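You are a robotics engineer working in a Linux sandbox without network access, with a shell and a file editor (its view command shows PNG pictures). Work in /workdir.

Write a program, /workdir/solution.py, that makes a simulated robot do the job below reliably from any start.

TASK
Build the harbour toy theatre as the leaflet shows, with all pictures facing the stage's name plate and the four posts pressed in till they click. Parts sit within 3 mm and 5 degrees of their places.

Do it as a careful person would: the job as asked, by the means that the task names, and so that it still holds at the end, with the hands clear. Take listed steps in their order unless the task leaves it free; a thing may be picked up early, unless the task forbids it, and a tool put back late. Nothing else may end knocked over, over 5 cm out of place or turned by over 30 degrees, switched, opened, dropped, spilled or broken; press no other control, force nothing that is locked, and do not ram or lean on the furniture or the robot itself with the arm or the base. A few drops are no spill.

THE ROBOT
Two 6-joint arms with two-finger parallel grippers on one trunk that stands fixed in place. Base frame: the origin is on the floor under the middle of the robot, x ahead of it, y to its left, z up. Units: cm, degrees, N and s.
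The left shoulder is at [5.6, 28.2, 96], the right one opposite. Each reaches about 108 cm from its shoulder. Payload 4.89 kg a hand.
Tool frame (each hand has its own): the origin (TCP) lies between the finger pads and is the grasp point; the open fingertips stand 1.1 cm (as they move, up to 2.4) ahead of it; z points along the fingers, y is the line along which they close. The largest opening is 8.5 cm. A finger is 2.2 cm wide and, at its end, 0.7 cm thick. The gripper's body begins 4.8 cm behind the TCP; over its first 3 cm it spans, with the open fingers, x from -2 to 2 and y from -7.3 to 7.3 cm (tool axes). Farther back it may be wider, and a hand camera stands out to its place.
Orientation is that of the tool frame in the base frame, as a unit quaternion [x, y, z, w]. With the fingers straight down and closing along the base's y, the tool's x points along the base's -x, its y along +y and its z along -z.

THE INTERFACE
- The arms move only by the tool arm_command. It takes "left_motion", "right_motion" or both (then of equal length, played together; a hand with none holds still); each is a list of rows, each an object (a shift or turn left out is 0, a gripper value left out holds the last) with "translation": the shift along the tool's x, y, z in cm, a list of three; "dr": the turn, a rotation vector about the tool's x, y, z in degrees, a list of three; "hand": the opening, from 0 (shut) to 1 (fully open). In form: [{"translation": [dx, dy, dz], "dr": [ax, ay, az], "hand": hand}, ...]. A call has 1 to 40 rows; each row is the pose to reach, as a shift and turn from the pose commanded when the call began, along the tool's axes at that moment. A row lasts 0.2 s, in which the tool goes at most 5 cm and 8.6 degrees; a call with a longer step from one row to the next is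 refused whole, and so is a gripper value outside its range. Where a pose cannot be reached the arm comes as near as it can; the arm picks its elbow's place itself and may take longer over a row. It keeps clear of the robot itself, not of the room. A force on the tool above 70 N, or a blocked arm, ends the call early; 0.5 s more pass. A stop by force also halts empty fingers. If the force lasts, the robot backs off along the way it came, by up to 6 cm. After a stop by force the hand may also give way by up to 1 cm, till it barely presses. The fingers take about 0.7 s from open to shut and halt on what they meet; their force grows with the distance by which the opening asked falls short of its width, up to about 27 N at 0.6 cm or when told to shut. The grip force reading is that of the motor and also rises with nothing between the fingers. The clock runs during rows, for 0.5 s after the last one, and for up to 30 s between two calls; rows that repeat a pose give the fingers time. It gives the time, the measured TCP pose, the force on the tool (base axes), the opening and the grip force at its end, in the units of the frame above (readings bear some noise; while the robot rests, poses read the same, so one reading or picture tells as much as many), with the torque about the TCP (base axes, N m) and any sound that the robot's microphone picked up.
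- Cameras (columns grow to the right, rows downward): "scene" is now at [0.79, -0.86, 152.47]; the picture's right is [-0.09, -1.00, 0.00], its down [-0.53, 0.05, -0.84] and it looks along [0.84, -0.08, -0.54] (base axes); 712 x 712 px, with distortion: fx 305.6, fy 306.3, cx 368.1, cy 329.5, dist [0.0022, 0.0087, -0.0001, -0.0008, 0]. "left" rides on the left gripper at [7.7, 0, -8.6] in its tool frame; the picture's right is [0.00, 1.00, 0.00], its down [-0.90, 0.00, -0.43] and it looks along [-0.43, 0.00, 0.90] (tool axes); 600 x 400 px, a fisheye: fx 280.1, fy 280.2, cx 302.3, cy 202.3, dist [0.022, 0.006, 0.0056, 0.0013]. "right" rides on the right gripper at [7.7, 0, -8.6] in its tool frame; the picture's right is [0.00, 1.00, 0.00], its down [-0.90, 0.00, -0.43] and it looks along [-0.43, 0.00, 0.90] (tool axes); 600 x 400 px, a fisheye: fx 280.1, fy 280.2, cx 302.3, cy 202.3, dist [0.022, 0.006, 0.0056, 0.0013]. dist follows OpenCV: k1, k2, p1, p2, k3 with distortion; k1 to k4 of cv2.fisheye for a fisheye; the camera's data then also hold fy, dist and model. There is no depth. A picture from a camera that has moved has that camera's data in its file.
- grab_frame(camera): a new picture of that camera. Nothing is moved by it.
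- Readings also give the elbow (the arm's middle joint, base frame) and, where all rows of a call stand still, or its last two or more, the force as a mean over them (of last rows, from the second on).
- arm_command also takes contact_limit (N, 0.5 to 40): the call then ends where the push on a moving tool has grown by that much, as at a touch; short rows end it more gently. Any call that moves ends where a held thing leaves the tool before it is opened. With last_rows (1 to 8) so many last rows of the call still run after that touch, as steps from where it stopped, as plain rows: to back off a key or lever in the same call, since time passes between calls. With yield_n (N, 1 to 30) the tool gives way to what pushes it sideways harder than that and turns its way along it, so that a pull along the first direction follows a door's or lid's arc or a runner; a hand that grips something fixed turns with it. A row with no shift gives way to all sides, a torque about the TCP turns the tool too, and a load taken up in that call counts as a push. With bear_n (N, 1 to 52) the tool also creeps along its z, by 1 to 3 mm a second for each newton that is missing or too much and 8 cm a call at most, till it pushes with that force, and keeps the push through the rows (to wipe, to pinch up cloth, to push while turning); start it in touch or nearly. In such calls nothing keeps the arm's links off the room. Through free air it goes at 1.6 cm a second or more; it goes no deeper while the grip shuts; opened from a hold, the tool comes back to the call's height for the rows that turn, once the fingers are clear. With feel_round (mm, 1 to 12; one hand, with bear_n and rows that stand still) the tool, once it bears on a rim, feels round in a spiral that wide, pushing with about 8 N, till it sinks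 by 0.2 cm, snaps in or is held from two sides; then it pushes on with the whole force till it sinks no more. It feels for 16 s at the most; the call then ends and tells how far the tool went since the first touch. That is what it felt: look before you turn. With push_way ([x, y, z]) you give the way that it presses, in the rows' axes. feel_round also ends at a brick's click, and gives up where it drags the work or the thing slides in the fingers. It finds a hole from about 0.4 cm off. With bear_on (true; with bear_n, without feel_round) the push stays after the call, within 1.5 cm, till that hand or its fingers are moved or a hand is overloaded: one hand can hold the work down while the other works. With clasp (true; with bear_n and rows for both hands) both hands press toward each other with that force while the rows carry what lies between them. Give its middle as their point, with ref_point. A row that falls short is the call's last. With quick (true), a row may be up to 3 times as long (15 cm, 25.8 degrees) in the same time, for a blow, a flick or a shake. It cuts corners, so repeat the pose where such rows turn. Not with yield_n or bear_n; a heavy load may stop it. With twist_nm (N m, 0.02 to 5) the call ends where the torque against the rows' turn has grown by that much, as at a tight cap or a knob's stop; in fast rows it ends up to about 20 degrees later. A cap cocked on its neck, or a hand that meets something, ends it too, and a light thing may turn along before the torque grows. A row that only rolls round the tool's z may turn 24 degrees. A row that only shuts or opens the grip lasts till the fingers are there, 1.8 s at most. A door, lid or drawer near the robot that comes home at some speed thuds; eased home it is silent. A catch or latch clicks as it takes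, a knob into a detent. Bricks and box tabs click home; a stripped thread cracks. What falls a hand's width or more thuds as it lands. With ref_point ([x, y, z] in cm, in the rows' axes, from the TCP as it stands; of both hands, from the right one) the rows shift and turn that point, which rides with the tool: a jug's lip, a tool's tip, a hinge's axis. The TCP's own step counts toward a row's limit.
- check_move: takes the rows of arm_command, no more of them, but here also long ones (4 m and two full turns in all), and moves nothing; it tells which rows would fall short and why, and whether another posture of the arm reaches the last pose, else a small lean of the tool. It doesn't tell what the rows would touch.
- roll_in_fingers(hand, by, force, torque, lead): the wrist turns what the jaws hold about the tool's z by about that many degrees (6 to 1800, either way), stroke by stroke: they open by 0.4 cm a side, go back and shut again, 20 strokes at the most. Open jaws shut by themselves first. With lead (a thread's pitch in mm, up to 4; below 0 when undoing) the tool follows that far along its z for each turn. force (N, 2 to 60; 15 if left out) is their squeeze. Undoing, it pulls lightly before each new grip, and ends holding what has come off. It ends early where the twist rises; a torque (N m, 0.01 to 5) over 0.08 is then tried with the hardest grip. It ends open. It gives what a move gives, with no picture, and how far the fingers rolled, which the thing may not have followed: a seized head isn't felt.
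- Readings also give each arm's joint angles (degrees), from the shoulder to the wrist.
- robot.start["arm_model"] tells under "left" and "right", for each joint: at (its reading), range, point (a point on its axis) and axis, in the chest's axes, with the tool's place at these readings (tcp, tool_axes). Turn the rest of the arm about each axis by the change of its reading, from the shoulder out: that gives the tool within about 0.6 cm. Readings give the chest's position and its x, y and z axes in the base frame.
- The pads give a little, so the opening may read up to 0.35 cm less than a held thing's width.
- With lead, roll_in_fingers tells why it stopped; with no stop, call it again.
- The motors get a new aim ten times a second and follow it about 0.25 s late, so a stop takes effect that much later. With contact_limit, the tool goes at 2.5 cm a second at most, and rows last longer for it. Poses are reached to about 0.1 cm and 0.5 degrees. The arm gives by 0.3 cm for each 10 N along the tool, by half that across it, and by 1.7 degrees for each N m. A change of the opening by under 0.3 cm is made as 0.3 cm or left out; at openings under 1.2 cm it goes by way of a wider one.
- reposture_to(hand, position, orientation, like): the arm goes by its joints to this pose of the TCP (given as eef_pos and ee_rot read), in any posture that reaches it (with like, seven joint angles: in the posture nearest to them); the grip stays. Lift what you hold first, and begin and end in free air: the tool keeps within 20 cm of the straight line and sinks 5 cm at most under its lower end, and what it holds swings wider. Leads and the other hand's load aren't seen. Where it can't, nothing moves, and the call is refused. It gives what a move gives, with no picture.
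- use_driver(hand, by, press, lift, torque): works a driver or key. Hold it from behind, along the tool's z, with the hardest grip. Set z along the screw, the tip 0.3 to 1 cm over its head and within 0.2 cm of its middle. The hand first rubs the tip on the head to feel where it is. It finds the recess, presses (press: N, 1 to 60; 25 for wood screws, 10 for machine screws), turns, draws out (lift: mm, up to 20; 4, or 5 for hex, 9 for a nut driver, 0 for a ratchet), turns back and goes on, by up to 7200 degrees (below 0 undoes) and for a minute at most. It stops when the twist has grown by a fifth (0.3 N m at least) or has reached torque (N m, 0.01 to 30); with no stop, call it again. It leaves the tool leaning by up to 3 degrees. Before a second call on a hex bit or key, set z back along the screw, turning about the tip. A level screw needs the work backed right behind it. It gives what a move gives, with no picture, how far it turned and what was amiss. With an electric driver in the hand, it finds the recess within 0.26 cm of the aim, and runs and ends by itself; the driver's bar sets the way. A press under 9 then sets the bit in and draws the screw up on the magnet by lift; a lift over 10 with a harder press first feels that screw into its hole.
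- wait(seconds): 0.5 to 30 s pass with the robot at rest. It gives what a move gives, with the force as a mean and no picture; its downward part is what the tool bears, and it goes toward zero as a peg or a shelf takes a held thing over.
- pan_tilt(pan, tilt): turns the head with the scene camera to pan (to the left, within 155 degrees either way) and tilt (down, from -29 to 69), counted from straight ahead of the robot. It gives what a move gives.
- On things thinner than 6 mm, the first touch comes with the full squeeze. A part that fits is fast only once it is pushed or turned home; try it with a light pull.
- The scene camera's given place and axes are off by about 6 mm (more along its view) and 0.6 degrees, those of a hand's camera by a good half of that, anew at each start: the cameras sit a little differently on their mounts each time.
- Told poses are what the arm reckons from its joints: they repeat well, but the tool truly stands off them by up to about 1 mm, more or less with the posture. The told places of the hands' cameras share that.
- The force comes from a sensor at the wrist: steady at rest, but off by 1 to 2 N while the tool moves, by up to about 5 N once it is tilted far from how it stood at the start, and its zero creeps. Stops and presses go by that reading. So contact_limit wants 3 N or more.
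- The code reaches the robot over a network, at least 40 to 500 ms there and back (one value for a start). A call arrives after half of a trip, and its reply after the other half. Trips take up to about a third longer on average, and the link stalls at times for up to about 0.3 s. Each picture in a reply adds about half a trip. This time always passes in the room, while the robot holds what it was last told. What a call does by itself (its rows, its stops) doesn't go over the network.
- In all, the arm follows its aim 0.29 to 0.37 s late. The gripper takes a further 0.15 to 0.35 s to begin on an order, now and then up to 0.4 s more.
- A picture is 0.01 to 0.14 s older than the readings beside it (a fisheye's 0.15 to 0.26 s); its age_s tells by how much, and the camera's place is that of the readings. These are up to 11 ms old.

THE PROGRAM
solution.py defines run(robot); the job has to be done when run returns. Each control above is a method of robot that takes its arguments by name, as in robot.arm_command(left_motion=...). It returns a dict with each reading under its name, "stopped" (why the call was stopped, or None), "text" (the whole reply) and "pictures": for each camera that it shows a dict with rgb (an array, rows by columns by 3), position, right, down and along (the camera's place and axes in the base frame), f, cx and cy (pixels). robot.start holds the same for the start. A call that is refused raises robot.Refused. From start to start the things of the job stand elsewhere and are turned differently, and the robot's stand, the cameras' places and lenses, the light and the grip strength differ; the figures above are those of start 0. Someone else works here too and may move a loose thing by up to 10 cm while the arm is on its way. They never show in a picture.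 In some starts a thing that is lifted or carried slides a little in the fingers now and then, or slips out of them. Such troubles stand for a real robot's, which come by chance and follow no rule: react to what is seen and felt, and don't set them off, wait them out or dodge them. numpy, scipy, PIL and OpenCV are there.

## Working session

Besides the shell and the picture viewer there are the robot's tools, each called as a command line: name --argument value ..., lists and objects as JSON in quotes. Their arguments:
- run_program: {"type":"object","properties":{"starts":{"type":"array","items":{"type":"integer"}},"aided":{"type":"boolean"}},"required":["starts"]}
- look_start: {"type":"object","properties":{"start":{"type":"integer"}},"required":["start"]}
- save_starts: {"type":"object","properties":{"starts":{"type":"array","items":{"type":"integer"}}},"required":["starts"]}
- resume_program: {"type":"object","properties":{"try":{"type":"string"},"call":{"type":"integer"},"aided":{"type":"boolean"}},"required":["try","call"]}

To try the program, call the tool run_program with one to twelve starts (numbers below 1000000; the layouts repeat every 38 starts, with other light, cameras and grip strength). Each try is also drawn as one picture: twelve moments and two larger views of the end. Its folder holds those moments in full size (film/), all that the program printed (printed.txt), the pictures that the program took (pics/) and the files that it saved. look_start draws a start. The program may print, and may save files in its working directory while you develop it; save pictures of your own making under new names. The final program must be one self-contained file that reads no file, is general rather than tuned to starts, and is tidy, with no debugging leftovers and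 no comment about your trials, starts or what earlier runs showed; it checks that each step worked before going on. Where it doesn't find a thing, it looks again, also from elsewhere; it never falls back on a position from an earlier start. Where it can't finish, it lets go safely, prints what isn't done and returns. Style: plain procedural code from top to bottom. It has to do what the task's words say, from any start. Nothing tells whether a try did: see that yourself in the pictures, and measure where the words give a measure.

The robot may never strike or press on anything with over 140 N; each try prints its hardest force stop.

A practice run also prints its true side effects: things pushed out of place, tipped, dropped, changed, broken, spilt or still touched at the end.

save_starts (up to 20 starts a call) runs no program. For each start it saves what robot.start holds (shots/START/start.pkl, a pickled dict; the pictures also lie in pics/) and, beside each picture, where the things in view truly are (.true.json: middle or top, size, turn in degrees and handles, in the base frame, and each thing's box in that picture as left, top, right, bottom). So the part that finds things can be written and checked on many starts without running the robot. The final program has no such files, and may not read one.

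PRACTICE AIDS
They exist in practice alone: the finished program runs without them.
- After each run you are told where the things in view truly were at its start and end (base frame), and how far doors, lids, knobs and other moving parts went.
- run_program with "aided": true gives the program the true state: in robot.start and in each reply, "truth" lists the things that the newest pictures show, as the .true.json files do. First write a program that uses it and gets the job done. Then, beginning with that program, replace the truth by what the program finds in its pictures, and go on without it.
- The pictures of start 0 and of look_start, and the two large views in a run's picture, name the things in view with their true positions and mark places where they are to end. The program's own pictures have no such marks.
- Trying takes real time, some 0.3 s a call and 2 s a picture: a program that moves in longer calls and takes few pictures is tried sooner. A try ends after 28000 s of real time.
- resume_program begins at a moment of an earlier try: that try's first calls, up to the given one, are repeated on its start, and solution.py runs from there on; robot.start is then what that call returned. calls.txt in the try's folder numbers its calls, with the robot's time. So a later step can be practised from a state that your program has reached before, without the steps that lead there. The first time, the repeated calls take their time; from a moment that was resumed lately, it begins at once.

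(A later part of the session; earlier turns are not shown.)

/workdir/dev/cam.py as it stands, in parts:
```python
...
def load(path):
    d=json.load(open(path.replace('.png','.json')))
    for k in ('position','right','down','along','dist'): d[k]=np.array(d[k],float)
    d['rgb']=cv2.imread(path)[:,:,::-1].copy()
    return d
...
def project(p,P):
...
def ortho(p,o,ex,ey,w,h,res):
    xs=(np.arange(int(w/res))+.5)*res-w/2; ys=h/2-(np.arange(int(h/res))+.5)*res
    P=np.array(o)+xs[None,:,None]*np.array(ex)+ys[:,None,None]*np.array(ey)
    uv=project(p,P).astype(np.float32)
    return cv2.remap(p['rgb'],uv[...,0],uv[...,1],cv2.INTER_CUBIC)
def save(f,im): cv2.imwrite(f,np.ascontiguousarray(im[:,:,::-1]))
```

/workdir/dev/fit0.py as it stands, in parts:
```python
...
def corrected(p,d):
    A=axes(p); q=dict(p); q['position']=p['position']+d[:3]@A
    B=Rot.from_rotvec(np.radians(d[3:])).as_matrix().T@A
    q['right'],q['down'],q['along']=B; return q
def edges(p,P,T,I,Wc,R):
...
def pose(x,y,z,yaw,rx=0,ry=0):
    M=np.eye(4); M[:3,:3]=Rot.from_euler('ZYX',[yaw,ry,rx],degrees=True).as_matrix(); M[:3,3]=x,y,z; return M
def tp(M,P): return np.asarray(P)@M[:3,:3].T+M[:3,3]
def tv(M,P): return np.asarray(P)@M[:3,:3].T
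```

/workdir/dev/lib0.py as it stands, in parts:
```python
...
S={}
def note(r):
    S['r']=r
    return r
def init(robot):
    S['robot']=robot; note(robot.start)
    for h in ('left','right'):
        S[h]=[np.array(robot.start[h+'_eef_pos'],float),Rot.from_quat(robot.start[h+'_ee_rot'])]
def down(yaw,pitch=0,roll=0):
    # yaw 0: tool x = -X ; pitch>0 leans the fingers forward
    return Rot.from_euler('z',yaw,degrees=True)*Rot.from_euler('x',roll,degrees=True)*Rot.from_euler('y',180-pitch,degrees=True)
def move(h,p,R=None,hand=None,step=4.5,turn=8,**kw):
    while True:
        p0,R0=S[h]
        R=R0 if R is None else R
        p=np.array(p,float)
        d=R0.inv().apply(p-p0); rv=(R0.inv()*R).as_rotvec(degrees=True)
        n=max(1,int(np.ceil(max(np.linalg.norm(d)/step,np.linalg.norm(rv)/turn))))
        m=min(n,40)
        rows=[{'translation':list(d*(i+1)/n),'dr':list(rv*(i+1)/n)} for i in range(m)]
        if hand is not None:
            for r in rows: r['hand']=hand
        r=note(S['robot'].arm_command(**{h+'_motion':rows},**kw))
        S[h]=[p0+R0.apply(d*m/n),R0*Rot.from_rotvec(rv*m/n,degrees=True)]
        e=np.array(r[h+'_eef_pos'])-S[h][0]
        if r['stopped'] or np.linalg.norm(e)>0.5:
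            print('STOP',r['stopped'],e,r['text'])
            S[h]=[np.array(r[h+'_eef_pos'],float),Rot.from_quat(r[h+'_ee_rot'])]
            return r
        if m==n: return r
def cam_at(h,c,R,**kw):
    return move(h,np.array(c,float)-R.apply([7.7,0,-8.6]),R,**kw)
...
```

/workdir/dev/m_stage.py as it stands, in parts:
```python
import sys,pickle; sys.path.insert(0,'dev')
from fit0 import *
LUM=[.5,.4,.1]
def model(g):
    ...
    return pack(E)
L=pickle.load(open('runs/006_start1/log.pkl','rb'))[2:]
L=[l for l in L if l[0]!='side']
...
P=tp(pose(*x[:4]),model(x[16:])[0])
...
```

View /workdir/dev/a.png

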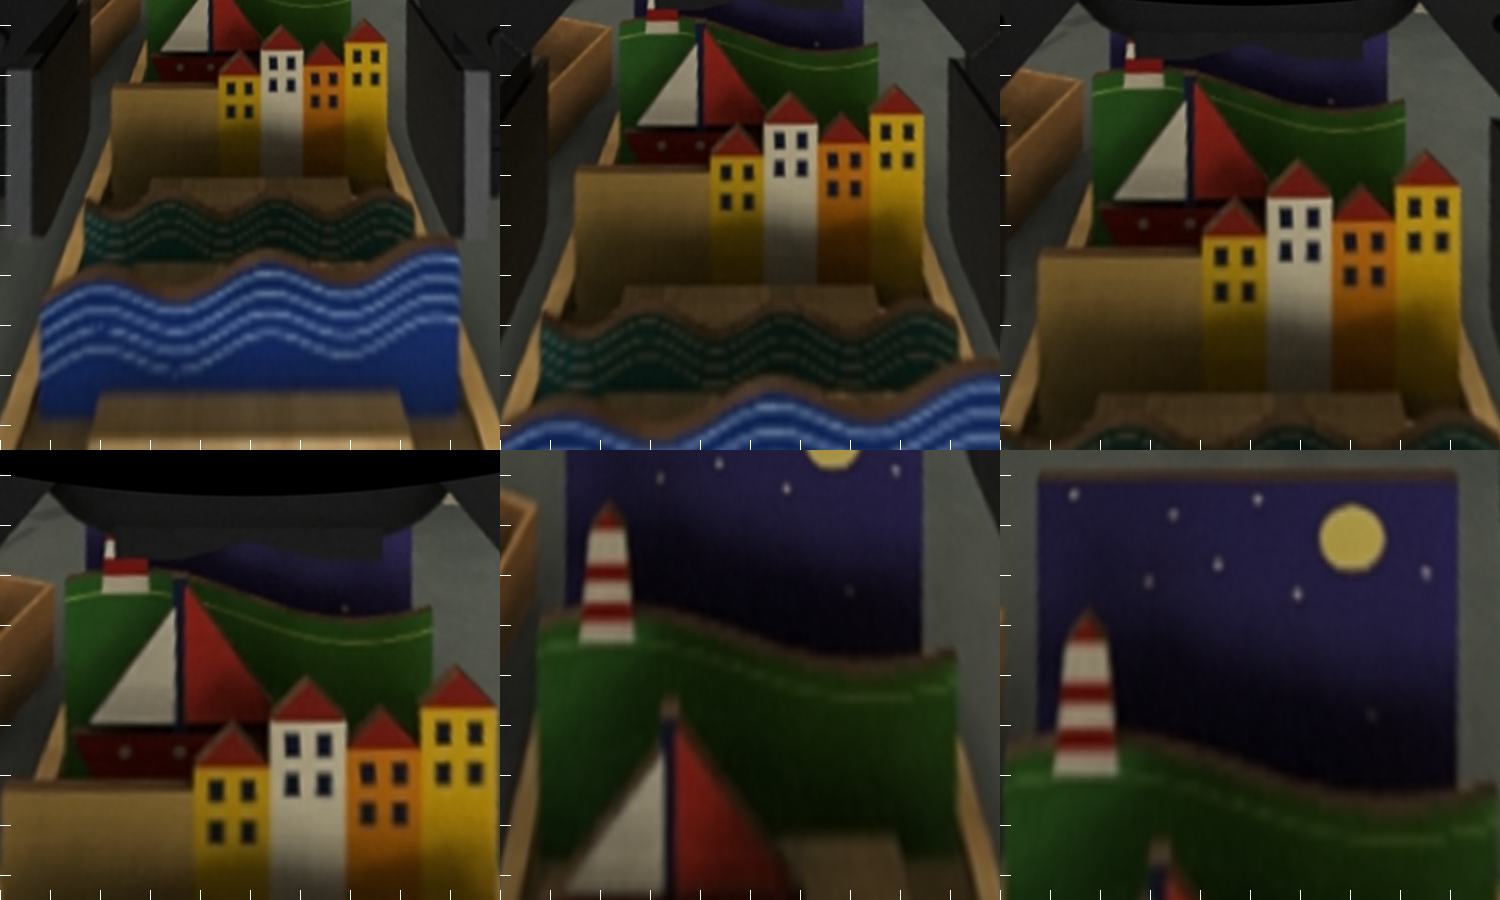

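```bash
cd /workdir; cat dev/lib0.py > solution.py; cat >> solution.py <<'EOF'
def brief(h):
    r=S['r']; print(h,r[h+'_eef_pos'],r[h+'_wrist_force'],r[h+'_torque'],r[h+'_width'],r[h+'_finger_force'],r['stopped'])
def look(h,tag='',wait=True):
    if wait: note(S['robot'].wait(seconds=0.5))
    r=S['robot'].grab_frame(camera=h)
    S.setdefault('log',[]).append((tag,h,r['pictures'][h],r['truth'],{k:v for k,v in S['r'].items() if k not in('pictures','truth')},[S[h][0],S[h][1].as_matrix()]))
    return r
def true(n):
    r=S['robot'].grab_frame(camera='scene')
    t=[t for t in r['truth'] if n in t['name']][0]; print(n,t['centre'],t['yaw'],t['tilt']); return np.array(t['centre']),t['yaw']
def run(robot):
    init(robot)
    move('left',[55,35,110])
    move('right',[55,-45,110])
    T={t['name'].split()[0]:t for t in robot.start['truth']}
    c,yaw=true('stage')
    move('left',c+[0,0,20],down(yaw-90)); move('left',c+[0,0,4]); c,yaw=true('stage'); move('left',c+[0,0,4])
    move('left',c+[0,0,1.4],step=1); brief('left')
    move('left',[64,0,76.4],step=2); brief('left'); true('stage')
    move('left',[64,0,85]); c,yaw=true('stage')
    for h in ('left','right'):
        s=1 if h=='left' else -1
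        move(h,c+[0,0,20],down(0)); look(h,'early',False); look(h,'stage')
        for y in (-90,0,90):
            move(h,c+[0,0,14],down(y)); look(h,'early',False); look(h,'stage')
        move(h,c+[0,0,14],down(0))
        for p,r in ((25,0),(-20,0),(0,25),(0,-25)):
            move(h,c+[0,0,12],down(0,p,r)); look(h,'stage')
        for d in ((0,0,12),(3,0,12),(6,0,12),(0,4,12),(0,8,12),(0,0,8),(0,0,16),(0,0,12)):
            move(h,c+d,down(0)); look(h,'stage')
        move(h,c+[0,s*10,25],down(0))
        move(h,[55,45*s,105],down(0))
    # tray close-ups
    move('right',[60,-33,100]); cam_at('right',[60,-32,90],down(0,35)); look('right','posts')
    cam_at('right',[60,-26,99],down(0,45)); look('right','posts')
    move('right',[60,-33,110],down(0))
    move('right',[92,-33,105],down(0,10)); look('right','tray')
    move('right',[93,-33,86],down(0,0)); look('right','tray')
    move('right',[93,-33,104],down(0,10)); move('right',[60,-35,110],down(0))
    cam_at('right',[64,-19,101],down(90,45))
    for n,gx,gh in (('high',0.7,4.6),('low',1.3,3.0),('harbour',2,8),('sailing',-2.8,9),('lighthouse',-5.7,11.5)):
        t=T[n]; a=np.radians(t['yaw']); ex=np.array([np.cos(a),np.sin(a),0])
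        g=np.array(t['centre'])+gx*ex; g[2]=74.6+gh+2.4
        y=t['yaw']+180
        move('left',[75,26,104],down(y),hand=0.2)
        move('left',[g[0],g[1],95]); look('left','above '+n); move('left',g,step=2); brief('left')
        move('left',g,hand=0); brief('left'); look('left','grip '+n)
        move('left',g+[0,0,3],step=1); brief('left'); move('left',[g[0]-3*(g[0]>85),g[1],g[2]+15.5]);
        move('left',[64+gx,5,g[2]+12],down(180)); brief('left'); look('left','held '+n); look('right','flat '+n)
        move('left',[75,26,g[2]+15.5],down(y)); move('left',[g[0],g[1],g[2]+8]) if n!='low' else move('left',[g[0],g[1],g[2]+10])
        move('left',g+[0,0,0.05],step=2,contact_limit=6); brief('left'); move('left',S['left'][0],hand=0.2); move('left',[g[0],g[1],95])
    pickle.dump(S['log'],open('log.pkl','wb'))
EOF
```

```text
(no output)
```

run_program --starts '[16]' --aided true

```text
start 16: the program ran to its end; ended at 281 s after 239 calls; force stops 1, the hardest at 84 N; side effects: none; picture: runs/007_start16/film.png
truly, at the start (base frame, cm): toy theatre stage middle [79.6, -2.2, 75.0], turned 30.0 degrees; low wave flat middle [80.7, 25.3, 76.8], turned -97.0 degrees; sailing boat flat middle [87.6, 24.4, 80.5], turned -97.0 degrees; high wave flat middle [77.2, 25.7, 78.0], turned -97.0 degrees; harbour houses flat middle [84.1, 24.8, 79.9], turned -97.0 degrees; lighthouse hill flat middle [91.1, 23.9, 81.7], turned -97.0 degrees; night sky flat middle [94.6, 23.5, 82.4], turned -97.0 degrees; blue side rail middle [81.9, -30.4, 74.8], turned -94.0 degrees; blue side rail middle [86.7, -34.6, 74.8], turned -92.0 degrees; plain back beam middle [91.7, -32.9, 74.8], turned -93.0 degrees; sunburst front beam middle [96.7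, -33.2, 76.6], turned -93.0 degrees; red theatre post middle [76.8, -23.1, 83.7], turned -93.0 degrees; red theatre post middle [76.5, -29.1, 83.7], turned -93.0 degrees; red theatre post middle [76.2, -35.1, 83.7], turned -93.0 degrees; red theatre post middle [75.9, -41.1, 83.7], turned -93.0 degrees; scenery holder middle [85.9, 24.6, 74.9], turned -97.0 degrees
truly, at the end (base frame, cm): toy theatre stage middle [64.8, 0.2, 75.0], turned 30.0 degrees; low wave flat middle [83.5, 24.8, 76.8], turned -96.0 degrees; sailing boat flat middle [82.6, 24.7, 80.3], turned -96.0 degrees; high wave flat middle [80.1, 25.1, 78.0], turned -96.0 degrees; harbour houses flat middle [87.1, 24.5, 80.0], turned -96.0 degrees; lighthouse hill flat middle [94.3, 23.7, 81.8], turned -96.0 degrees; night sky flat middle [97.9, 23.3, 82.4], turned -96.0 degrees; blue side rail middle [81.9, -30.4, 74.8], turned -94.0 degrees; blue side rail middle [86.7, -34.6, 74.8], turned -92.0 degrees; plain back beam middle [91.7, -32.9, 74.8], turned -93.0 degrees; sunburst front beam middle [96.7, -33.2, 76.6], turned -93.0 degrees; red theatre post middle [76.8, -23.1, 83.7], turned -93.0 degrees; red theatre post middle [76.5, -29.1, 83.7], turned -93.0 degrees; red theatre post middle [76.2, -35.1, 83.7], turned -93.0 degrees; red theatre post middle [75.9, -41.1, 83.7], turned -93.0 degrees; scenery holder middle [88.8, 24.2, 74.9], turned -96.0 degrees
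t_force: [-2.6, 1.1, 2.4]
left_torque: [-0.06, 0.29, -0.09]
left_width: 0.44
left_finger_force: 34.3
left_joint angles: [0.9, 51.7, 0.0, 43.1, 93.9, 90.1, 83.7]
left_elbow: [39.4, 40.81, 122.3]
right_eef_pos: [63.92, -7.47, 100.41]
right_ee_rot: [-0.652, 0.655, 0.272, 0.27]
right_wrist_force: [0.2, 0.4, 3.5]
right_torque: [-0.34, -0.06, 0.14]
right_width: 8.53
right_finger_force: 0.0
right_joint angles: [3.9, 20.3, 0.0, 98.7, 122.9, 45.1, -84.2]
right_elbow: [20.7, -40.29, 135.79]
left joints allow a turn about the tool's z of: [260.0, -90.0]
chest position: [-0.01, -0.0, 96.0]
chest axes: [[1.0, 0.0, 0.0001], [0.0, 1.0, 0.0], [-0.0001, 0.0, 1.0]]
head pan, tilt: [-0.7, 42.4]
stops so far: 1, the hardest at 84 N
stopped in row 1 (left hand): the force on the tool changed by as much as was asked; the commanded pose now lies on the row's line, as far along as the tool got
left [87.76, 27.31, 94.6] [-2.6, 1.1, 2.4] [-0.06, 0.29, -0.09] 0.44 34.3 stopped in row 1 (left hand): the force on the tool changed by as much as was asked; the commanded pose now lies on the row's line, as far along as the tool got
left [92.01, 29.57, 88.57] [0.1, 0.4, 0.7] [-0.06, 0.04, 0.01] 1.68 0.1 None
left [92.01, 29.57, 88.55] [-0.1, 0.4, 0.9] [-0.07, 0.01, 0.01] 0.0 30.5 None
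left [91.95, 29.62, 91.55] [0.0, 0.4, -0.3] [-0.07, 0.02, -0.01] 0.0 30.2 None
STOP None [6.88 5.27 0.26] time: 268.1
left_eef_pos: [65.18, 10.27, 100.76]
left_ee_rot: [0.983, -0.186, 0.01, -0.003]
left_wrist_force: [0.2, 0.5, 0.2]
left_torque: [-0.07, 0.06, -0.01]
left_width: 0.0
left_finger_force: 30.8
left_joint angles: [16.8, 24.2, 0.0, 80.6, 105.9, 90.4, 175.5]
left_elbow: [22.51, 36.31, 134.8]
left hand out of reach, approached as far as the arm can: row 11 (row 11: joint 6 at its end (1 is at the shoulder); short by 2.7 cm and 7.0 degrees)
right_eef_pos: [63.94, -7.48, 100.4]
right_ee_rot: [-0.651, 0.655, 0.272, 0.271]
right_wrist_force: [0.0, 0.8, 3.3]
right_torque: [-0.35, -0.08, 0.11]
right_width: 8.53
right_finger_force: 0.0
right_joint angles: [3.9, 20.3, 0.0, 98.7, 122.9, 45.1, -84.2]
right_elbow: [20.68, -40.3, 135.81]
left joints allow a turn about the tool's z of: [350.0, 0.0]
chest position: [0.0, -0.0, 96.0]
chest axes: [[1.0, 0.0, 0.0], [0.0, 1.0, 0.0], [0.0, 0.0, 1.0]]
head pan, tilt: [-0.7, 42.4]
stops so far: 1, the hardest at 84 N
left [65.18, 10.27, 100.76] [0.2, 0.5, 0.2] [-0.07, 0.06, -0.01] 0.0 30.8 None
left [91.76, 29.61, 88.43] [-0.1, 0.2, 0.3] [-0.03, 0.01, 0.01] 0.0 30.9 None
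```

```bash
cd /workdir; grep -E "^(left|right) \[|^stage" runs/007_start16/printed.txt | cut -c1-130 | head -14
cat > dev/m2.py <<'EOF'
import sys,pickle; sys.path.insert(0,'dev')
from fit0 import *
exec(open('dev/m_stage.py').read().split("L=pickle")[0].split('from fit0 import *')[1])
A=pickle.load(open('runs/007_start16/log.pkl','rb'))
g=[8.6,2.1,.45,10.5,5.8,.5,7.5,12.5]; P,T,I,Wc,tag=model(g)
out={}
for h in ('left','right'):
  L=[l for l in A if l[0] in('stage','early') and l[1]==h]
  x=np.array([64.8,0.2,76,30]+[0]*6,float)
  for R in (9,6,4,3,2,2):
    M=pose(*x[:4]); obs=[]
    for l in L:
        c=corrected(l[2],x[4:]); m,n,b,ok=edges(c,tp(M,P),tv(M,T),tv(M,I),Wc,R)
        uv=project(c,tp(M,P)); ok&=~((uv[:,1]>240)&(abs(uv[:,0]-302)>85))&(uv[:,1]<375)
        v=(c['position']-M[:3,3])@M[:3,:3]
        ok&=~((tag=='outer')&(v[0]*np.sign(P[:,0])>12.3))&~((tag=='side')&(v[1]*np.sign(P[:,1])>7.3))
        obs.append((m,n,ok))
    def res(x): return np.concatenate([((project(corrected(l[2],x[4:]),tp(pose(*x[:4]),P))-m)*n).sum(1)[ok] for l,(m,n,ok) in zip(L,obs) if l[0]=='stage']+[x[4:]*.3])
    x=least_squares(res,x,loss='cauchy',f_scale=R/5,max_nfev=15).x
  np.set_printoptions(suppress=True,precision=3,linewidth=200); print(h,x); out[h]=x
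  for l,(m,n,ok) in zip(L,obs):
    c=corrected(l[2],x[4:])
    f=lambda d:((project(c,tp(pose(*(x[:4]+d[:4]),*d[4:]),P))-m)*n).sum(1)[ok]
    r=least_squares(f,np.zeros(6),loss='cauchy',f_scale=.4)
    p,Rm=l[5]; q=l[2]
    print(l[0],r.x,round(np.median(abs(r.fun)),2),'| mount',np.round((q['position']-p)@Rm,2),np.round(q['along']@Rm,4)[:2],np.round(q['right']@Rm,4)[0],np.round(l[4][h+'_eef_pos']-p,2))
pickle.dump(out,open('dev/cal16.pkl','wb'))
EOF
python3 dev/m2.py
```

```text
stage [79.6, -2.2, 75.0] 30.0 0
stage [79.6, -2.2, 75.0] 30.0 0
left [79.64, -2.22, 77.07] [-2.4, 2.3, 11.8] [-0.11, 0.2, -0.02] 8.56 0.4 None
left [64.56, -0.08, 76.96] [9.9, -1.7, 22.4] [0.22, -0.33, -0.04] 8.63 2.9 None
stage [65.1, 0.1, 75.0] 29.0 0
stage [64.8, 0.2, 75.0] 30.0 0
left [77.07, 24.99, 81.63] [-0.4, 0.2, 0.9] [-0.03, -0.04, 0.0] 1.72 0.2 None
left [77.08, 24.99, 81.63] [0.6, 0.5, 1.1] [-0.09, -0.03, -0.03] 0.4 33.6 None
left [77.05, 24.99, 84.64] [-0.4, 0.3, -0.5] [-0.02, -0.04, -0.01] 0.4 33.2 None
left [67.4, 9.39, 94.38] [-0.1, 0.6, -0.3] [-0.08, 0.0, 0.0] 0.4 34.3 None
left [77.16, 25.02, 82.79] [0.4, 0.5, -0.6] [-0.1, 0.01, -0.02] 0.4 33.9 stopped in row 4 (left hand): the force on the tool chang
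left [80.97, 23.97, 82.57] [-1.4, 2.0, 45.2] [-0.63, -1.29, -0.04] 1.72 1.8 None
left [81.17, 23.93, 82.5] [-1.0, -1.6, 6.1] [-0.11, -0.18, -0.09] 0.36 0.1 stopped in row 1 (left hand): the force on the tool pas
left [80.63, 24.01, 82.75] [0.0, 0.5, -0.3] [-0.07, 0.02, -0.01] 1.72 0.1 None
left [64.88   0.237 75.924 30.295  0.051  0.205 -0.016  0.118  0.245  0.236]
early [-0.014  0.017 -0.028  0.08  -0.001 -0.018] 0.12 | mount [ 7.72 -0.03 -8.65] [-0.43   0.004] 0.0034 [-0.07  0.    0.01]
stage [-0.003  0.015 -0.024 -0.006 -0.018 -0.092] 0.13 | mount [ 7.71 -0.02 -8.65] [-0.43   0.003] 0.0019 [-0.06 -0.01  0.01]
early [-0.021 -0.013 -0.018 -0.103  0.311  0.191] 0.19 | mount [ 7.62 -0.02 -8.68] [-0.426 -0.   ] 0.0023 [-0.05 -0.02  0.01]
stage [-0.028 -0.018  0.023 -0.056  0.287  0.188] 0.19 | mount [ 7.61 -0.03 -8.69] [-0.426  0.001] 0.0041 [-0.04 -0.02  0.01]
early [-0.016 -0.002  0.006  0.115  0.043 -0.082] 0.14 | mount [ 7.69 -0.04 -8.71] [-0.427  0.002] 0.0026 [-0.04 -0.01  0.02]
stage [-0.018 -0.001  0.008  0.01   0.004 -0.094] 0.16 | mount [ 7.69 -0.03 -8.71] [-0.427  0.002] 0.0012 [-0.04 -0.01  0.02]
early [ 0.006 -0.014  0.034 -0.008 -0.287 -0.255] 0.17 | mount [ 7.65  0.02 -8.7 ] [-0.427  0.002] -0.0003 [-0.05  0.    0.  ]
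stage [ 0.006 -0.013  0.035 -0.047 -0.248 -0.246] 0.18 | mount [ 7.65  0.03 -8.7 ] [-0.428  0.002] -0.0018 [-0.05  0.    0.  ]
stage [ 0.035  0.03  -0.006 -0.045  0.081 -0.11 ] 0.15 | mount [ 7.65 -0.04 -8.68] [-0.427  0.004] 0.001 [-0.01  0.01 -0.02]
stage [-0.013 -0.014  0.009  0.06  -0.181 -0.125] 0.16 | mount [ 7.71 -0.09 -8.66] [-0.432  0.006] 0.001 [-0.01 -0.01  0.01]
stage [ 0.031  0.02  -0.013  0.032 -0.055 -0.003] 0.16 | mount [ 7.62 -0.   -8.7 ] [-0.427  0.002] 0.0002 [0.   0.   0.02]
stage [ 0.008 -0.002 -0.018  0.014 -0.115 -0.016] 0.16 | mount [ 7.7  -0.07 -8.64] [-0.433  0.002] -0.0001 [-0.02 -0.01  0.02]
stage [-0.003  0.022 -0.007  0.03   0.023 -0.111] 0.16 | mount [ 7.69 -0.03 -8.71] [-0.43  0.  ] 0.0005 [-0.02 -0.03  0.04]
stage [ 0.026 -0.018 -0.009 -0.021 -0.023 -0.131] 0.15 | mount [ 7.68 -0.01 -8.64] [-0.43  0.  ] 0.0004 [-0.04  0.02 -0.01]
stage [-0.011 -0.017  0.004 -0.005 -0.061 -0.114] 0.17 | mount [ 7.71  0.03 -8.68] [-0.43  0.  ] 0.0008 [-0.02  0.03  0.01]
stage [0.013 0.005 0.011 0.005 0.133 0.008] 0.13 | mount [ 7.71 -0.02 -8.68] [-0.43   0.001] 0.0011 [-0.07  0.03  0.03]
stage [-0.029  0.008  0.036 -0.025  0.028  0.054] 0.13 | mount [ 7.69 -0.05 -8.68] [-0.43  0.  ] 0.0007 [-0.01 -0.03  0.01]
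stage [-0.002  0.001 -0.004  0.014 -0.055 -0.147] 0.16 | mount [ 7.75  0.02 -8.7 ] [-0.43  0.  ] 0.0005 [-0.07  0.05  0.05]
stage [-0.037 -0.019 -0.002  0.027  0.02  -0.048] 0.14 | mount [ 7.71  0.01 -8.62] [-0.429  0.001] 0.0009 [ 0.    0.03 -0.02]
stage [-0.015 -0.009 -0.02   0.012  0.045 -0.066] 0.14 | mount [ 7.69  0.   -8.65] [-0.43  0.  ] 0.0006 [-0.01  0.02  0.02]
right [64.901  0.23  75.868 30.358  0.026  0.352  0.436  0.017  0.345 -0.147]
early [ 0.008 -0.028  0.013  0.005  0.177 -0.022] 0.14 | mount [ 7.55 -0.1  -8.64] [-0.43   0.001] 0.0005 [ 0.07 -0.06  0.06]
stage [ 0.006 -0.019 -0.008  0.011  0.165 -0.006] 0.15 | mount [ 7.55 -0.09 -8.63] [-0.43   0.001] 0.0005 [ 0.07 -0.06  0.06]
early [-0.017 -0.039 -0.005 -0.046  0.392  0.002] 0.21 | mount [ 7.69  0.03 -8.61] [-0.429 -0.002] 0.0011 [-0.01  0.04  0.06]
stage [-0.039 -0.014  0.003 -0.059  0.359 -0.124] 0.2 | mount [ 7.68  0.05 -8.6 ] [-0.429 -0.002] 0.0011 [0.01 0.01 0.05]
early [-0.008 -0.003  0.006  0.049  0.242 -0.057] 0.18 | mount [ 7.65  0.03 -8.63] [-0.43  -0.001] -0.0012 [0.   0.01 0.06]
stage [-0.01   0.006 -0.004  0.012  0.258 -0.061] 0.17 | mount [ 7.65  0.05 -8.62] [-0.429 -0.002] -0.0028 [0.   0.01 0.05]
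early [-0.028 -0.029  0.029 -0.002 -0.27  -0.075] 0.21 | mount [ 7.68 -0.03 -8.64] [-0.431  0.002] 0.0024 [-0.01  0.02  0.07]
stage [-0.023 -0.031  0.028 -0.059 -0.268 -0.057] 0.2 | mount [ 7.68 -0.02 -8.64] [-0.431  0.001] 0.0006 [-0.01  0.01  0.07]
stage [ 0.016  0.02   0.016  0.004  0.224 -0.024] 0.19 | mount [ 7.65  0.07 -8.59] [-0.429 -0.002] 0.0002 [-0.01  0.06  0.01]
stage [-0.01  -0.011  0.005  0.018 -0.033 -0.077] 0.19 | mount [ 7.62  0.   -8.59] [-0.43   0.001] 0.0022 [ 0.    0.03 -0.02]
stage [ 0.038  0.009 -0.003  0.058  0.092 -0.064] 0.2 | mount [ 7.65  0.01 -8.6 ] [-0.429  0.003] 0.0034 [-0.04  0.05  0.02]
stage [-0.001 -0.01  -0.019 -0.01  -0.022 -0.023] 0.19 | mount [ 7.72 -0.02 -8.53] [-0.435  0.002] -0.0005 [-0.05  0.01 -0.01]
stage [-0.006 -0.002  0.011  0.029  0.164 -0.091] 0.17 | mount [ 7.68 -0.05 -8.61] [-0.432  0.004] 0.0023 [-0.02  0.01  0.02]
stage [-0.004 -0.011 -0.002 -0.006  0.176 -0.119] 0.21 | mount [ 7.69 -0.05 -8.55] [-0.432  0.004] 0.0024 [-0.04  0.    0.  ]
stage [-0.002 -0.006  0.013 -0.021  0.16  -0.07 ] 0.23 | mount [ 7.69 -0.03 -8.53] [-0.432  0.004] 0.0023 [-0.04  0.01 -0.01]
stage [0.003 0.01  0.018 0.016 0.308 0.024] 0.15 | mount [ 7.67 -0.07 -8.58] [-0.431  0.004] 0.0024 [-0.02 -0.02  0.02]
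stage [-0.003  0.011  0.018 -0.03   0.23   0.033] 0.15 | mount [ 7.71 -0.1  -8.59] [-0.432  0.003] 0.0018 [-0.04 -0.05  0.02]
stage [ 0.004 -0.003 -0.018  0.042  0.125 -0.135] 0.2 | mount [ 7.7  -0.06 -8.58] [-0.432  0.003] 0.0021 [-0.03  0.01  0.04]
stage [-0.    -0.008  0.018  0.015  0.232  0.002] 0.15 | mount [ 7.68 -0.06 -8.55] [-0.432  0.003] 0.0024 [-0.03  0.01 -0.03]
stage [-0.009  0.008  0.012  0.014  0.144 -0.081] 0.19 | mount [ 7.69 -0.04 -8.61] [-0.432  0.004] 0.0023 [-0.02  0.01  0.02]
```

```bash
cd /workdir; cat > dev/m3.py <<'EOF'
import sys,pickle; sys.path.insert(0,'dev')
from fit0 import *
exec(open('dev/m_stage.py').read().split("L=pickle")[0].split('from fit0 import *')[1])
np.set_printoptions(suppress=True,precision=3,linewidth=200)
def cor(p,d):
    q=corrected(p,d[:6]); q['f']=p['f']*(1+d[6]/100); q['fy']=p['fy']*(1+(d[6]+d[10])/100); q['cx']=p['cx']+d[7]; q['cy']=p['cy']+d[8]; q['dist']=p['dist']+[d[9]/100,0,0,0]; return q
out={}
for run,x00 in (('007_start16',[64.8,0.2,76,30]),('006_start1',[68.7,1.1,76,-175])):
 A=pickle.load(open(f'runs/{run}/log.pkl','rb'))
 for h in ('left','right'):
  L=[l for l in A if l[0] in('stage','close') and l[1]==h]
  x=np.array(x00+[0]*11+[8.6,2.1,.45,10.5,5.8,.5,7.5],float)
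  for R in (9,6,4,3,2,2):
    P,T,I,Wc,tag=model(list(x[15:])+[12.5])
    M=pose(*x[:4]); obs=[]
    for l in L:
        c=cor(l[2],x[4:]); m,n,b,ok=edges(c,tp(M,P),tv(M,T),tv(M,I),Wc,R)
        uv=project(c,tp(M,P)); ok&=~((uv[:,1]>240)&(abs(uv[:,0]-302)>85))&(uv[:,1]<375)
        v=(c['position']-M[:3,3])@M[:3,:3]
        ok&=~((tag=='outer')&(v[0]*np.sign(P[:,0])>12.3))&~((tag=='side')&(v[1]*np.sign(P[:,1])>7.3))
        obs.append((m,n,ok))
    x0=x.copy()
    def res(x):
        P=tp(pose(*x[:4]),model(list(x[15:])+[12.5])[0])
        return np.concatenate([((project(cor(l[2],x[4:]),P)-m)*n).sum(1)[ok] for l,(m,n,ok) in zip(L,obs)]+[x[4:15]*.1,(x[15:]-x0[15:])*(0.01 if R<4 else 1000)])
    r=least_squares(res,x,loss='cauchy',f_scale=R/5,max_nfev=12); x=r.x
  print(run,h,x,np.median(abs(r.fun))); out[run,h]=x; D=[]
  for l,(m,n,ok) in zip(L,obs):
    c=cor(l[2],x[4:])
    f=lambda d:((project(c,tp(pose(*(x[:4]+d[:4]),*d[4:]),P))-m)*n).sum(1)[ok]
    r=least_squares(f,np.zeros(6),loss='cauchy',f_scale=.4); D.append(np.r_[r.x,np.median(abs(r.fun))])
  print('   rms',np.sqrt((np.array(D)**2).mean(0)),'max',abs(np.array(D)).max(0))
pickle.dump(out,open('dev/cal16.pkl','wb'))
EOF
python3 dev/m3.py
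```

```text
007_start16 left [64.879  0.239 75.924 30.311  0.016  0.198 -0.135 -0.228  0.034  0.224  0.551 -1.462  1.626 -0.077  0.041  8.598  2.093  0.428 10.526  5.82   0.514  7.491] 0.1605841891678607
   rms [0.019 0.017 0.021 0.038 0.093 0.063 0.099] max [0.032 0.032 0.066 0.097 0.202 0.122 0.121]
007_start16 right [64.904  0.231 75.864 30.363  0.005  0.354  0.393 -0.417  0.    -0.177  0.237 -1.951  2.135 -0.059 -0.013  8.603  2.091  0.415 10.527  5.82   0.508  7.489] 0.14185398171525565
   rms [0.017 0.013 0.016 0.028 0.084 0.065 0.105] max [0.041 0.027 0.034 0.072 0.129 0.129 0.129]
006_start1 left [  68.666    1.105   75.802 -174.72     0.175    0.011    0.176   -0.976   -0.504   -0.216    0.227   -2.575    4.015   -0.617   -0.016    8.592    2.088    0.427   10.519    5.813    0.502    7.474] 0.19529339643794968
   rms [0.038 0.011 0.016 0.068 0.15  0.146 0.135] max [0.092 0.019 0.037 0.107 0.256 0.251 0.154]
006_start1 right [  68.758    1.072   75.824 -174.684    0.146   -0.245   -0.536    0.252    0.001    0.176    0.798   -1.212    0.248   -0.603   -0.012    8.584    2.087    0.433   10.515    5.803    0.511    7.465] 0.18176456639943028
   rms [0.015 0.021 0.031 0.051 0.121 0.16  0.14 ] max [0.036 0.071 0.099 0.105 0.253 0.432 0.166]
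```

```bash
cd /workdir; python3 - <<'EOF'
import sys,pickle; sys.path.insert(0,'dev')
from fit0 import *
A=pickle.load(open('runs/007_start16/log.pkl','rb'))
g=lambda t,i=0:[l for l in A if l[0]==t][i][2]['rgb'][::-1,::-1]
save('dev/a.png',np.vstack([np.hstack([g('posts'),g('posts',1),g('tray')]),np.hstack([g('tray',1),g('above high'),g('grip high')]),np.hstack([g('held high'),g('flat high'),g('flat sailing')])]))
EOF
```

```text
(no output)
```

View /workdir/dev/a.png

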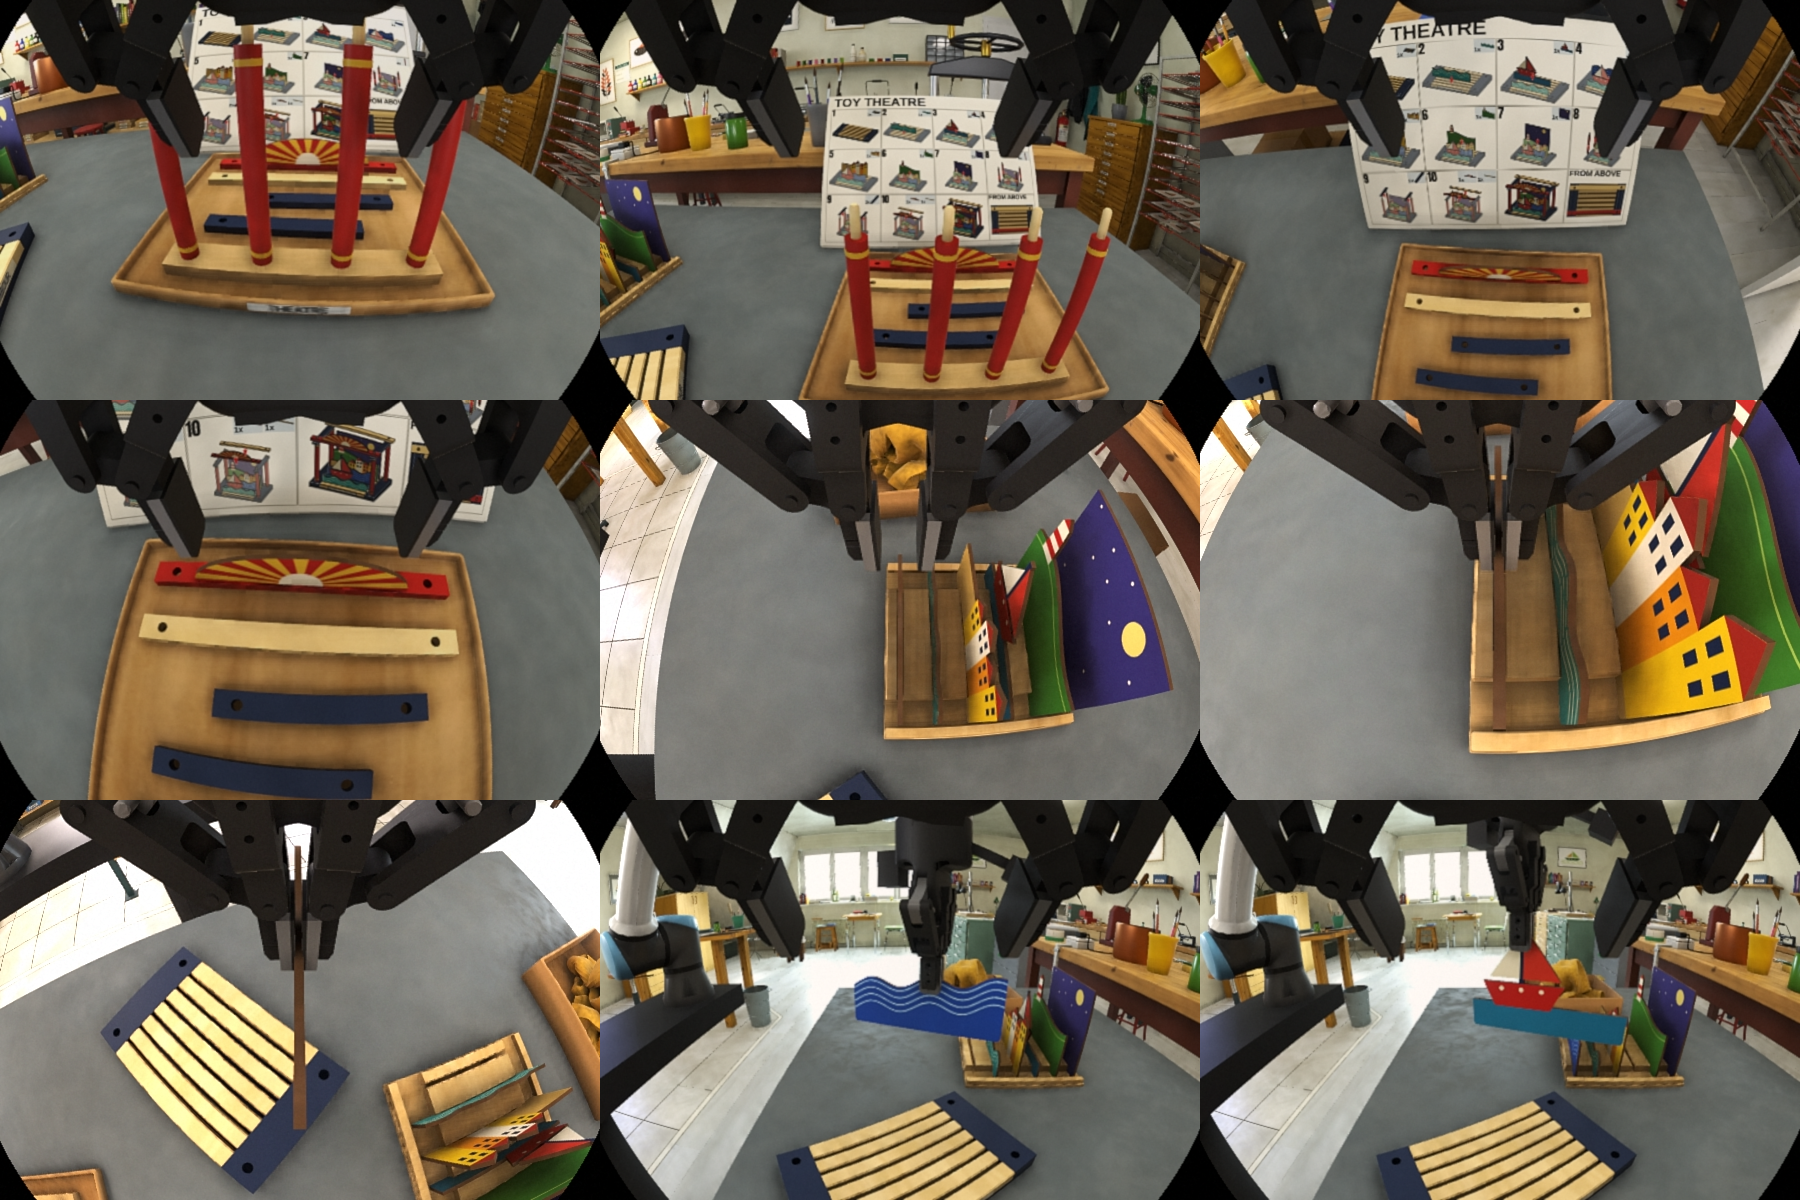

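```bash
cd /workdir; sed -i "s/print('STOP',r\['stopped'\],e,r\['text'\])/print('STOP',r['stopped'],e,[l for l in r['text'].split(chr(10)) if 'reach' in l])/" dev/lib0.py; cat dev/lib0.py > solution.py; cat >> solution.py <<'EOF'
def brief(h,t=''):
    r=S['r']; print(t,r[h+'_eef_pos'],r[h+'_wrist_force'],r[h+'_width'],r[h+'_finger_force'])
def look(h,tag='',wait=True):
    if wait: note(S['robot'].wait(seconds=0.5))
    r=S['robot'].grab_frame(camera=h)
    S.setdefault('log',[]).append((tag,h,r['pictures'][h],r['truth'],{k:v for k,v in S['r'].items() if k not in('pictures','truth')},[S[h][0],S[h][1].as_matrix()]))
    return r
def run(robot):
    init(robot)
    try: print(open('/workdir/dev/lib0.py').read()[:20])
    except Exception as e: print(e)
    move('left',[55,35,110])
    move('right',[55,-45,110])
    T={t['name'].split()[0]:t for t in robot.start['truth']}
    posts=[t for t in robot.start['truth'] if 'post' in t['name']]
    move('left',[77,26,103],down(-7)); look('left','holder full')
    cam_at('right',[52,-10,97],down(60,55))
    k=0
    for n,gx,gh in (('low',-4.2,3.0),('sailing',-2.8,9),('high',0.7,4.6),('harbour',2,8),('lighthouse',-5.7,11.5),('night',-3,13.6)):
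        t=T[n]; a=np.radians(t['yaw']); ex=np.array([np.cos(a),np.sin(a),0])
        g=np.array(t['centre'])+gx*ex; g[2]=74.6+gh+2.4
        y=t['yaw']+180
        move('left',[75,26,104],down(y),hand=0.18)
        move('left',[g[0],g[1],95]); move('left',g,step=2); brief('left',n)
        move('left',g,hand=0); brief('left'); look('left','grip '+n)
        move('left',g+[0,0,3],step=1); move('left',[g[0]-3*(g[0]>85),g[1],g[2]+(14 if k<3 else 4)]);
        move('left',[64,11,g[2]+(14 if k<3 else 7)])
        R=down(150); move('left',np.array([62,8,g[2]+7])+gx*np.array([np.cos(np.radians(-30)),-.5,0]),R); brief('left'); look('left','held '+n); look('right','flat '+n)
        move('left',[58,20+7*k,g[2]+7],down(180-30)); move('left',[58,20+7*k,g[2]+2]); move('left',S['left'][0],hand=0.5); move('left',[58,20+7*k,104]); k+=1
    move('right',[55,-45,110],down(0))
    move('left',[86,25,93],down(-7)); look('left','holder empty')
    move('left',[86,25,90],down(83)); look('left','holder empty')
    cam_at('left',[68,27,84],down(-7,25)); look('left','holder empty')
    move('left',[60,30,105],down(0)); look('left','dropped')
    cam_at('left',[55,8,92],down(-90,55))
    g=np.array(posts[0]['centre']); g[2]=90.3
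    move('right',[g[0],g[1],100],down(-90),hand=0.5); look('right','above post'); move('right',g,step=2); move('right',g,hand=0); brief('right','post'); look('right','grip post')
    move('right',g+[0,0,4],step=1); brief('right'); move('right',[55,-14,95]); look('right','held post'); look('left','post')
    move('right',[55,-12,102]); look('left','post')
    move('right',[50,-50,92]); move('right',S['right'][0],hand=0.5); move('right',[55,-40,105],down(0))
    t=T['sunburst']; g=np.array(t['centre']); g[2]=76.9
    move('right',[92,-33,102],down(0,10)); move('right',[g[0],g[1],88],down(t['yaw'])); look('right','above sun'); move('right',g,step=2); brief('right','sun'); move('right',g,hand=0); brief('right'); look('right','grip sun')
    move('right',g+[0,0,10],step=2); move('right',[88,-33,100]); move('right',[55,-16,100]); move('right',[55,-16,86],down(-150)); look('right','held sun'); look('left','sun')
    move('right',[55,-16,86],down(-90)); move('right',[55,-16,86],down(0));look('left','sun')
    move('right',[55,-16,86],down(90));look('left','sun')
    pickle.dump(S['log'],open('log.pkl','wb'))
EOF
```

```text
(no output)
```

run_program --starts '[16]' --aided true

```text
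start 16: the program ran to its end; ended at 238 s after 170 calls; force stops 0; side effects: theatre crest is still touched; picture: runs/008_start16/film.png
truly, at the start (base frame, cm): toy theatre stage middle [79.6, -2.2, 75.0], turned 30.0 degrees; low wave flat middle [80.7, 25.3, 76.8], turned -97.0 degrees; sailing boat flat middle [87.6, 24.4, 80.5], turned -97.0 degrees; high wave flat middle [77.2, 25.7, 78.0], turned -97.0 degrees; harbour houses flat middle [84.1, 24.8, 79.9], turned -97.0 degrees; lighthouse hill flat middle [91.1, 23.9, 81.7], turned -97.0 degrees; night sky flat middle [94.6, 23.5, 82.4], turned -97.0 degrees; blue side rail middle [81.9, -30.4, 74.8], turned -94.0 degrees; blue side rail middle [86.7, -34.6, 74.8], turned -92.0 degrees; plain back beam middle [91.7, -32.9, 74.8], turned -93.0 degrees; sunburst front beam middle [96.7, -33.2, 76.6], turned -93.0 degrees; red theatre post middle [76.8, -23.1, 83.7], turned -93.0 degrees; red theatre post middle [76.5, -29.1, 83.7], turned -93.0 degrees; red theatre post middle [76.2, -35.1, 83.7], turned -93.0 degrees; red theatre post middle [75.9, -41.1, 83.7], turned -93.0 degrees; scenery holder middle [85.9, 24.6, 74.9], turned -97.0 degrees
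truly, at the end (base frame, cm): toy theatre stage middle [79.6, -2.2, 75.0], turned 30.0 degrees; low wave flat middle [61.8, 17.8, 76.2], turned -30.0 degrees; sailing boat flat middle [63.9, 30.7, 74.2], turned -30.0 degrees; high wave flat middle [57.3, 34.5, 77.7], turned -31.0 degrees; harbour houses flat middle [59.0, 47.0, 74.2], turned -29.0 degrees; lighthouse hill flat middle [62.6, 51.9, 74.5], turned -52.0 degrees; night sky flat middle [61.7, 60.9, 77.0], turned -37.0 degrees; blue side rail middle [81.9, -30.4, 74.8], turned -94.0 degrees; blue side rail middle [86.6, -34.6, 74.8], turned -92.0 degrees; plain back beam middle [91.7, -32.9, 74.8], turned -93.0 degrees; sunburst front beam middle [55.0, -15.9, 85.7], turned 90.0 degrees; red theatre post middle [50.0, -50.0, 83.2], turned -99.0 degrees; red theatre post middle [76.5, -29.1, 83.7], turned -93.0 degrees; red theatre post middle [76.2, -35.1, 83.7], turned -93.0 degrees; red theatre post middle [75.9, -41.1, 83.7], turned -93.0 degrees; theatre frame tray middle [86.4, -32.6, 74.8], turned -93.0 degrees
import numpy as np, 
low [81.21, 29.45, 80.01] [0.0, 0.6, 0.7] 1.52 0.1
 [81.19, 29.46, 80.0] [-0.6, 0.4, 1.1] 0.4 33.5
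 [58.37, 10.08, 86.96] [0.0, 0.6, 0.9] 0.4 33.8
sailing [87.95, 27.19, 85.95] [0.0, 0.4, 0.5] 1.48 0.1
 [87.95, 27.19, 85.96] [0.0, 0.3, 0.9] 0.4 34.2
 [59.6, 9.38, 92.99] [-0.1, 0.0, 0.2] 0.4 34.7
high [77.13, 24.97, 81.62] [0.2, 0.4, 0.5] 1.48 0.0
 [77.12, 24.98, 81.6] [-0.2, 0.8, 0.5] 0.4 33.9
 [62.62, 7.63, 88.58] [-0.3, 0.5, 0.3] 0.4 33.9
harbour [83.9, 22.8, 84.97] [0.0, 0.4, 0.8] 1.48 0.1
 [83.9, 22.8, 84.98] [0.5, 0.3, 0.7] 0.4 33.6
 [63.7, 6.95, 91.97] [-0.1, 0.4, 0.4] 0.4 34.0
lighthouse [91.81, 29.54, 88.47] [-0.1, 0.7, 0.8] 1.48 0.1
 [91.8, 29.54, 88.47] [-0.1, 0.7, 1.1] 0.4 34.3
 [57.05, 10.85, 95.47] [0.3, 0.4, -0.1] 0.4 34.4
STOP None [-1.02560803 -0.00763845  0.3       ] ['left hand out of reach, approached as far as the arm can: row 5 (row 5: joint 3 at its end (1 is at the shoulder); short by 1.1 cm and 0.0 degrees)']
night [95.04, 26.49, 90.69] [-0.1, 0.4, 0.0] 1.48 0.0
 [95.0, 26.5, 90.66] [-0.9, 0.2, 0.2] 0.4 34.3
STOP None [-0.13560803  0.04236155 -0.75      ] ['left hand out of reach, approached as far as the arm can: row 4 (row 4: joint 3 at its end (1 is at the shoulder); short by 0.8 cm and 0.0 degrees)']
 [59.39, 9.61, 97.7] [-0.5, 0.6, -0.7] 0.4 33.7
post [76.79, -23.11, 90.3] [0.1, 0.1, -0.2] 1.59 37.5
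 [76.78, -23.14, 94.3] [-0.4, 0.2, -0.8] 1.59 37.4
sun [96.65, -33.21, 76.92] [0.0, 0.0, 0.0] 4.24 0.1
 [96.65, -33.21, 76.93] [0.3, -0.4, 1.9] 2.0 37.9
```

```bash
cd /workdir; cat > dev/h8.py <<'EOF'
import sys,pickle; sys.path.insert(0,'dev')
from fit0 import *
A=pickle.load(open('runs/008_start16/log.pkl','rb')); cal=pickle.load(open('dev/cal16.pkl','rb'))
def cor(p,d):
    q=corrected(p,d[:6]); q['f']=p['f']*(1+d[6]/100); q['fy']=p['fy']*(1+(d[6]+d[10])/100); q['cx']=p['cx']+d[7]; q['cy']=p['cy']+d[8]; q['dist']=p['dist']+[d[9]/100,0,0,0]; return q
def get(t,i=0):
    l=[l for l in A if l[0]==t][i]; return cor(l[2],cal['007_start16',l[1]][4:15]),l
def grid(im,res,x0,y1,step=1):
    im=im.copy(); h,w=im.shape[:2]; ov=im.copy()
    for x in np.arange(np.ceil(x0),x0+w*res,step):
        cv2.line(ov,(int((x-x0)/res),0),(int((x-x0)/res),h),(255,255,255),1)
    for y in np.arange(np.floor(y1),y1-h*res,-step):
        cv2.line(ov,(0,int((y1-y)/res)),(w,int((y1-y)/res)),(255,255,255),1)
    im=cv2.addWeighted(im,.75,ov,.25,0)
    for x in np.arange(np.ceil(x0/2)*2,x0+w*res,2): cv2.putText(im,f'{x:.0f}',(int((x-x0)/res)-5,h-3),0,.4,(255,255,0),1)
    for y in np.arange(np.floor(y1/2)*2,y1-h*res,-2): cv2.putText(im,f'{y:.0f}',(0,int((y1-y)/res)+4),0,.4,(255,255,0),1)
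    return im
EOF
python3 - <<'EOF'
import sys; sys.path.insert(0,'dev')
from h8 import *
ex=np.array([np.cos(np.radians(-30)),-.5,0]); ey=np.array([.5,ex[0],0]); o=[]
for n in ('low','sailing','high','harbour','lighthouse','night'):
    c,l=get('flat '+n)
    O=np.array([62,8,81.55])-.2*ey
    if n=='night': O[2]=81.55
    im=ortho(c,O+[0,0,7.5],ex,[0,0,1],19,17,0.03); pickle.dump(im,open(f'dev/o_{n}.pkl','wb'))
    o.append(grid(im,.03,-9.5,16))
save('dev/a.png',np.vstack([np.hstack(o[:3]),np.hstack(o[3:])]))
EOF
```

```text
(no output)
```

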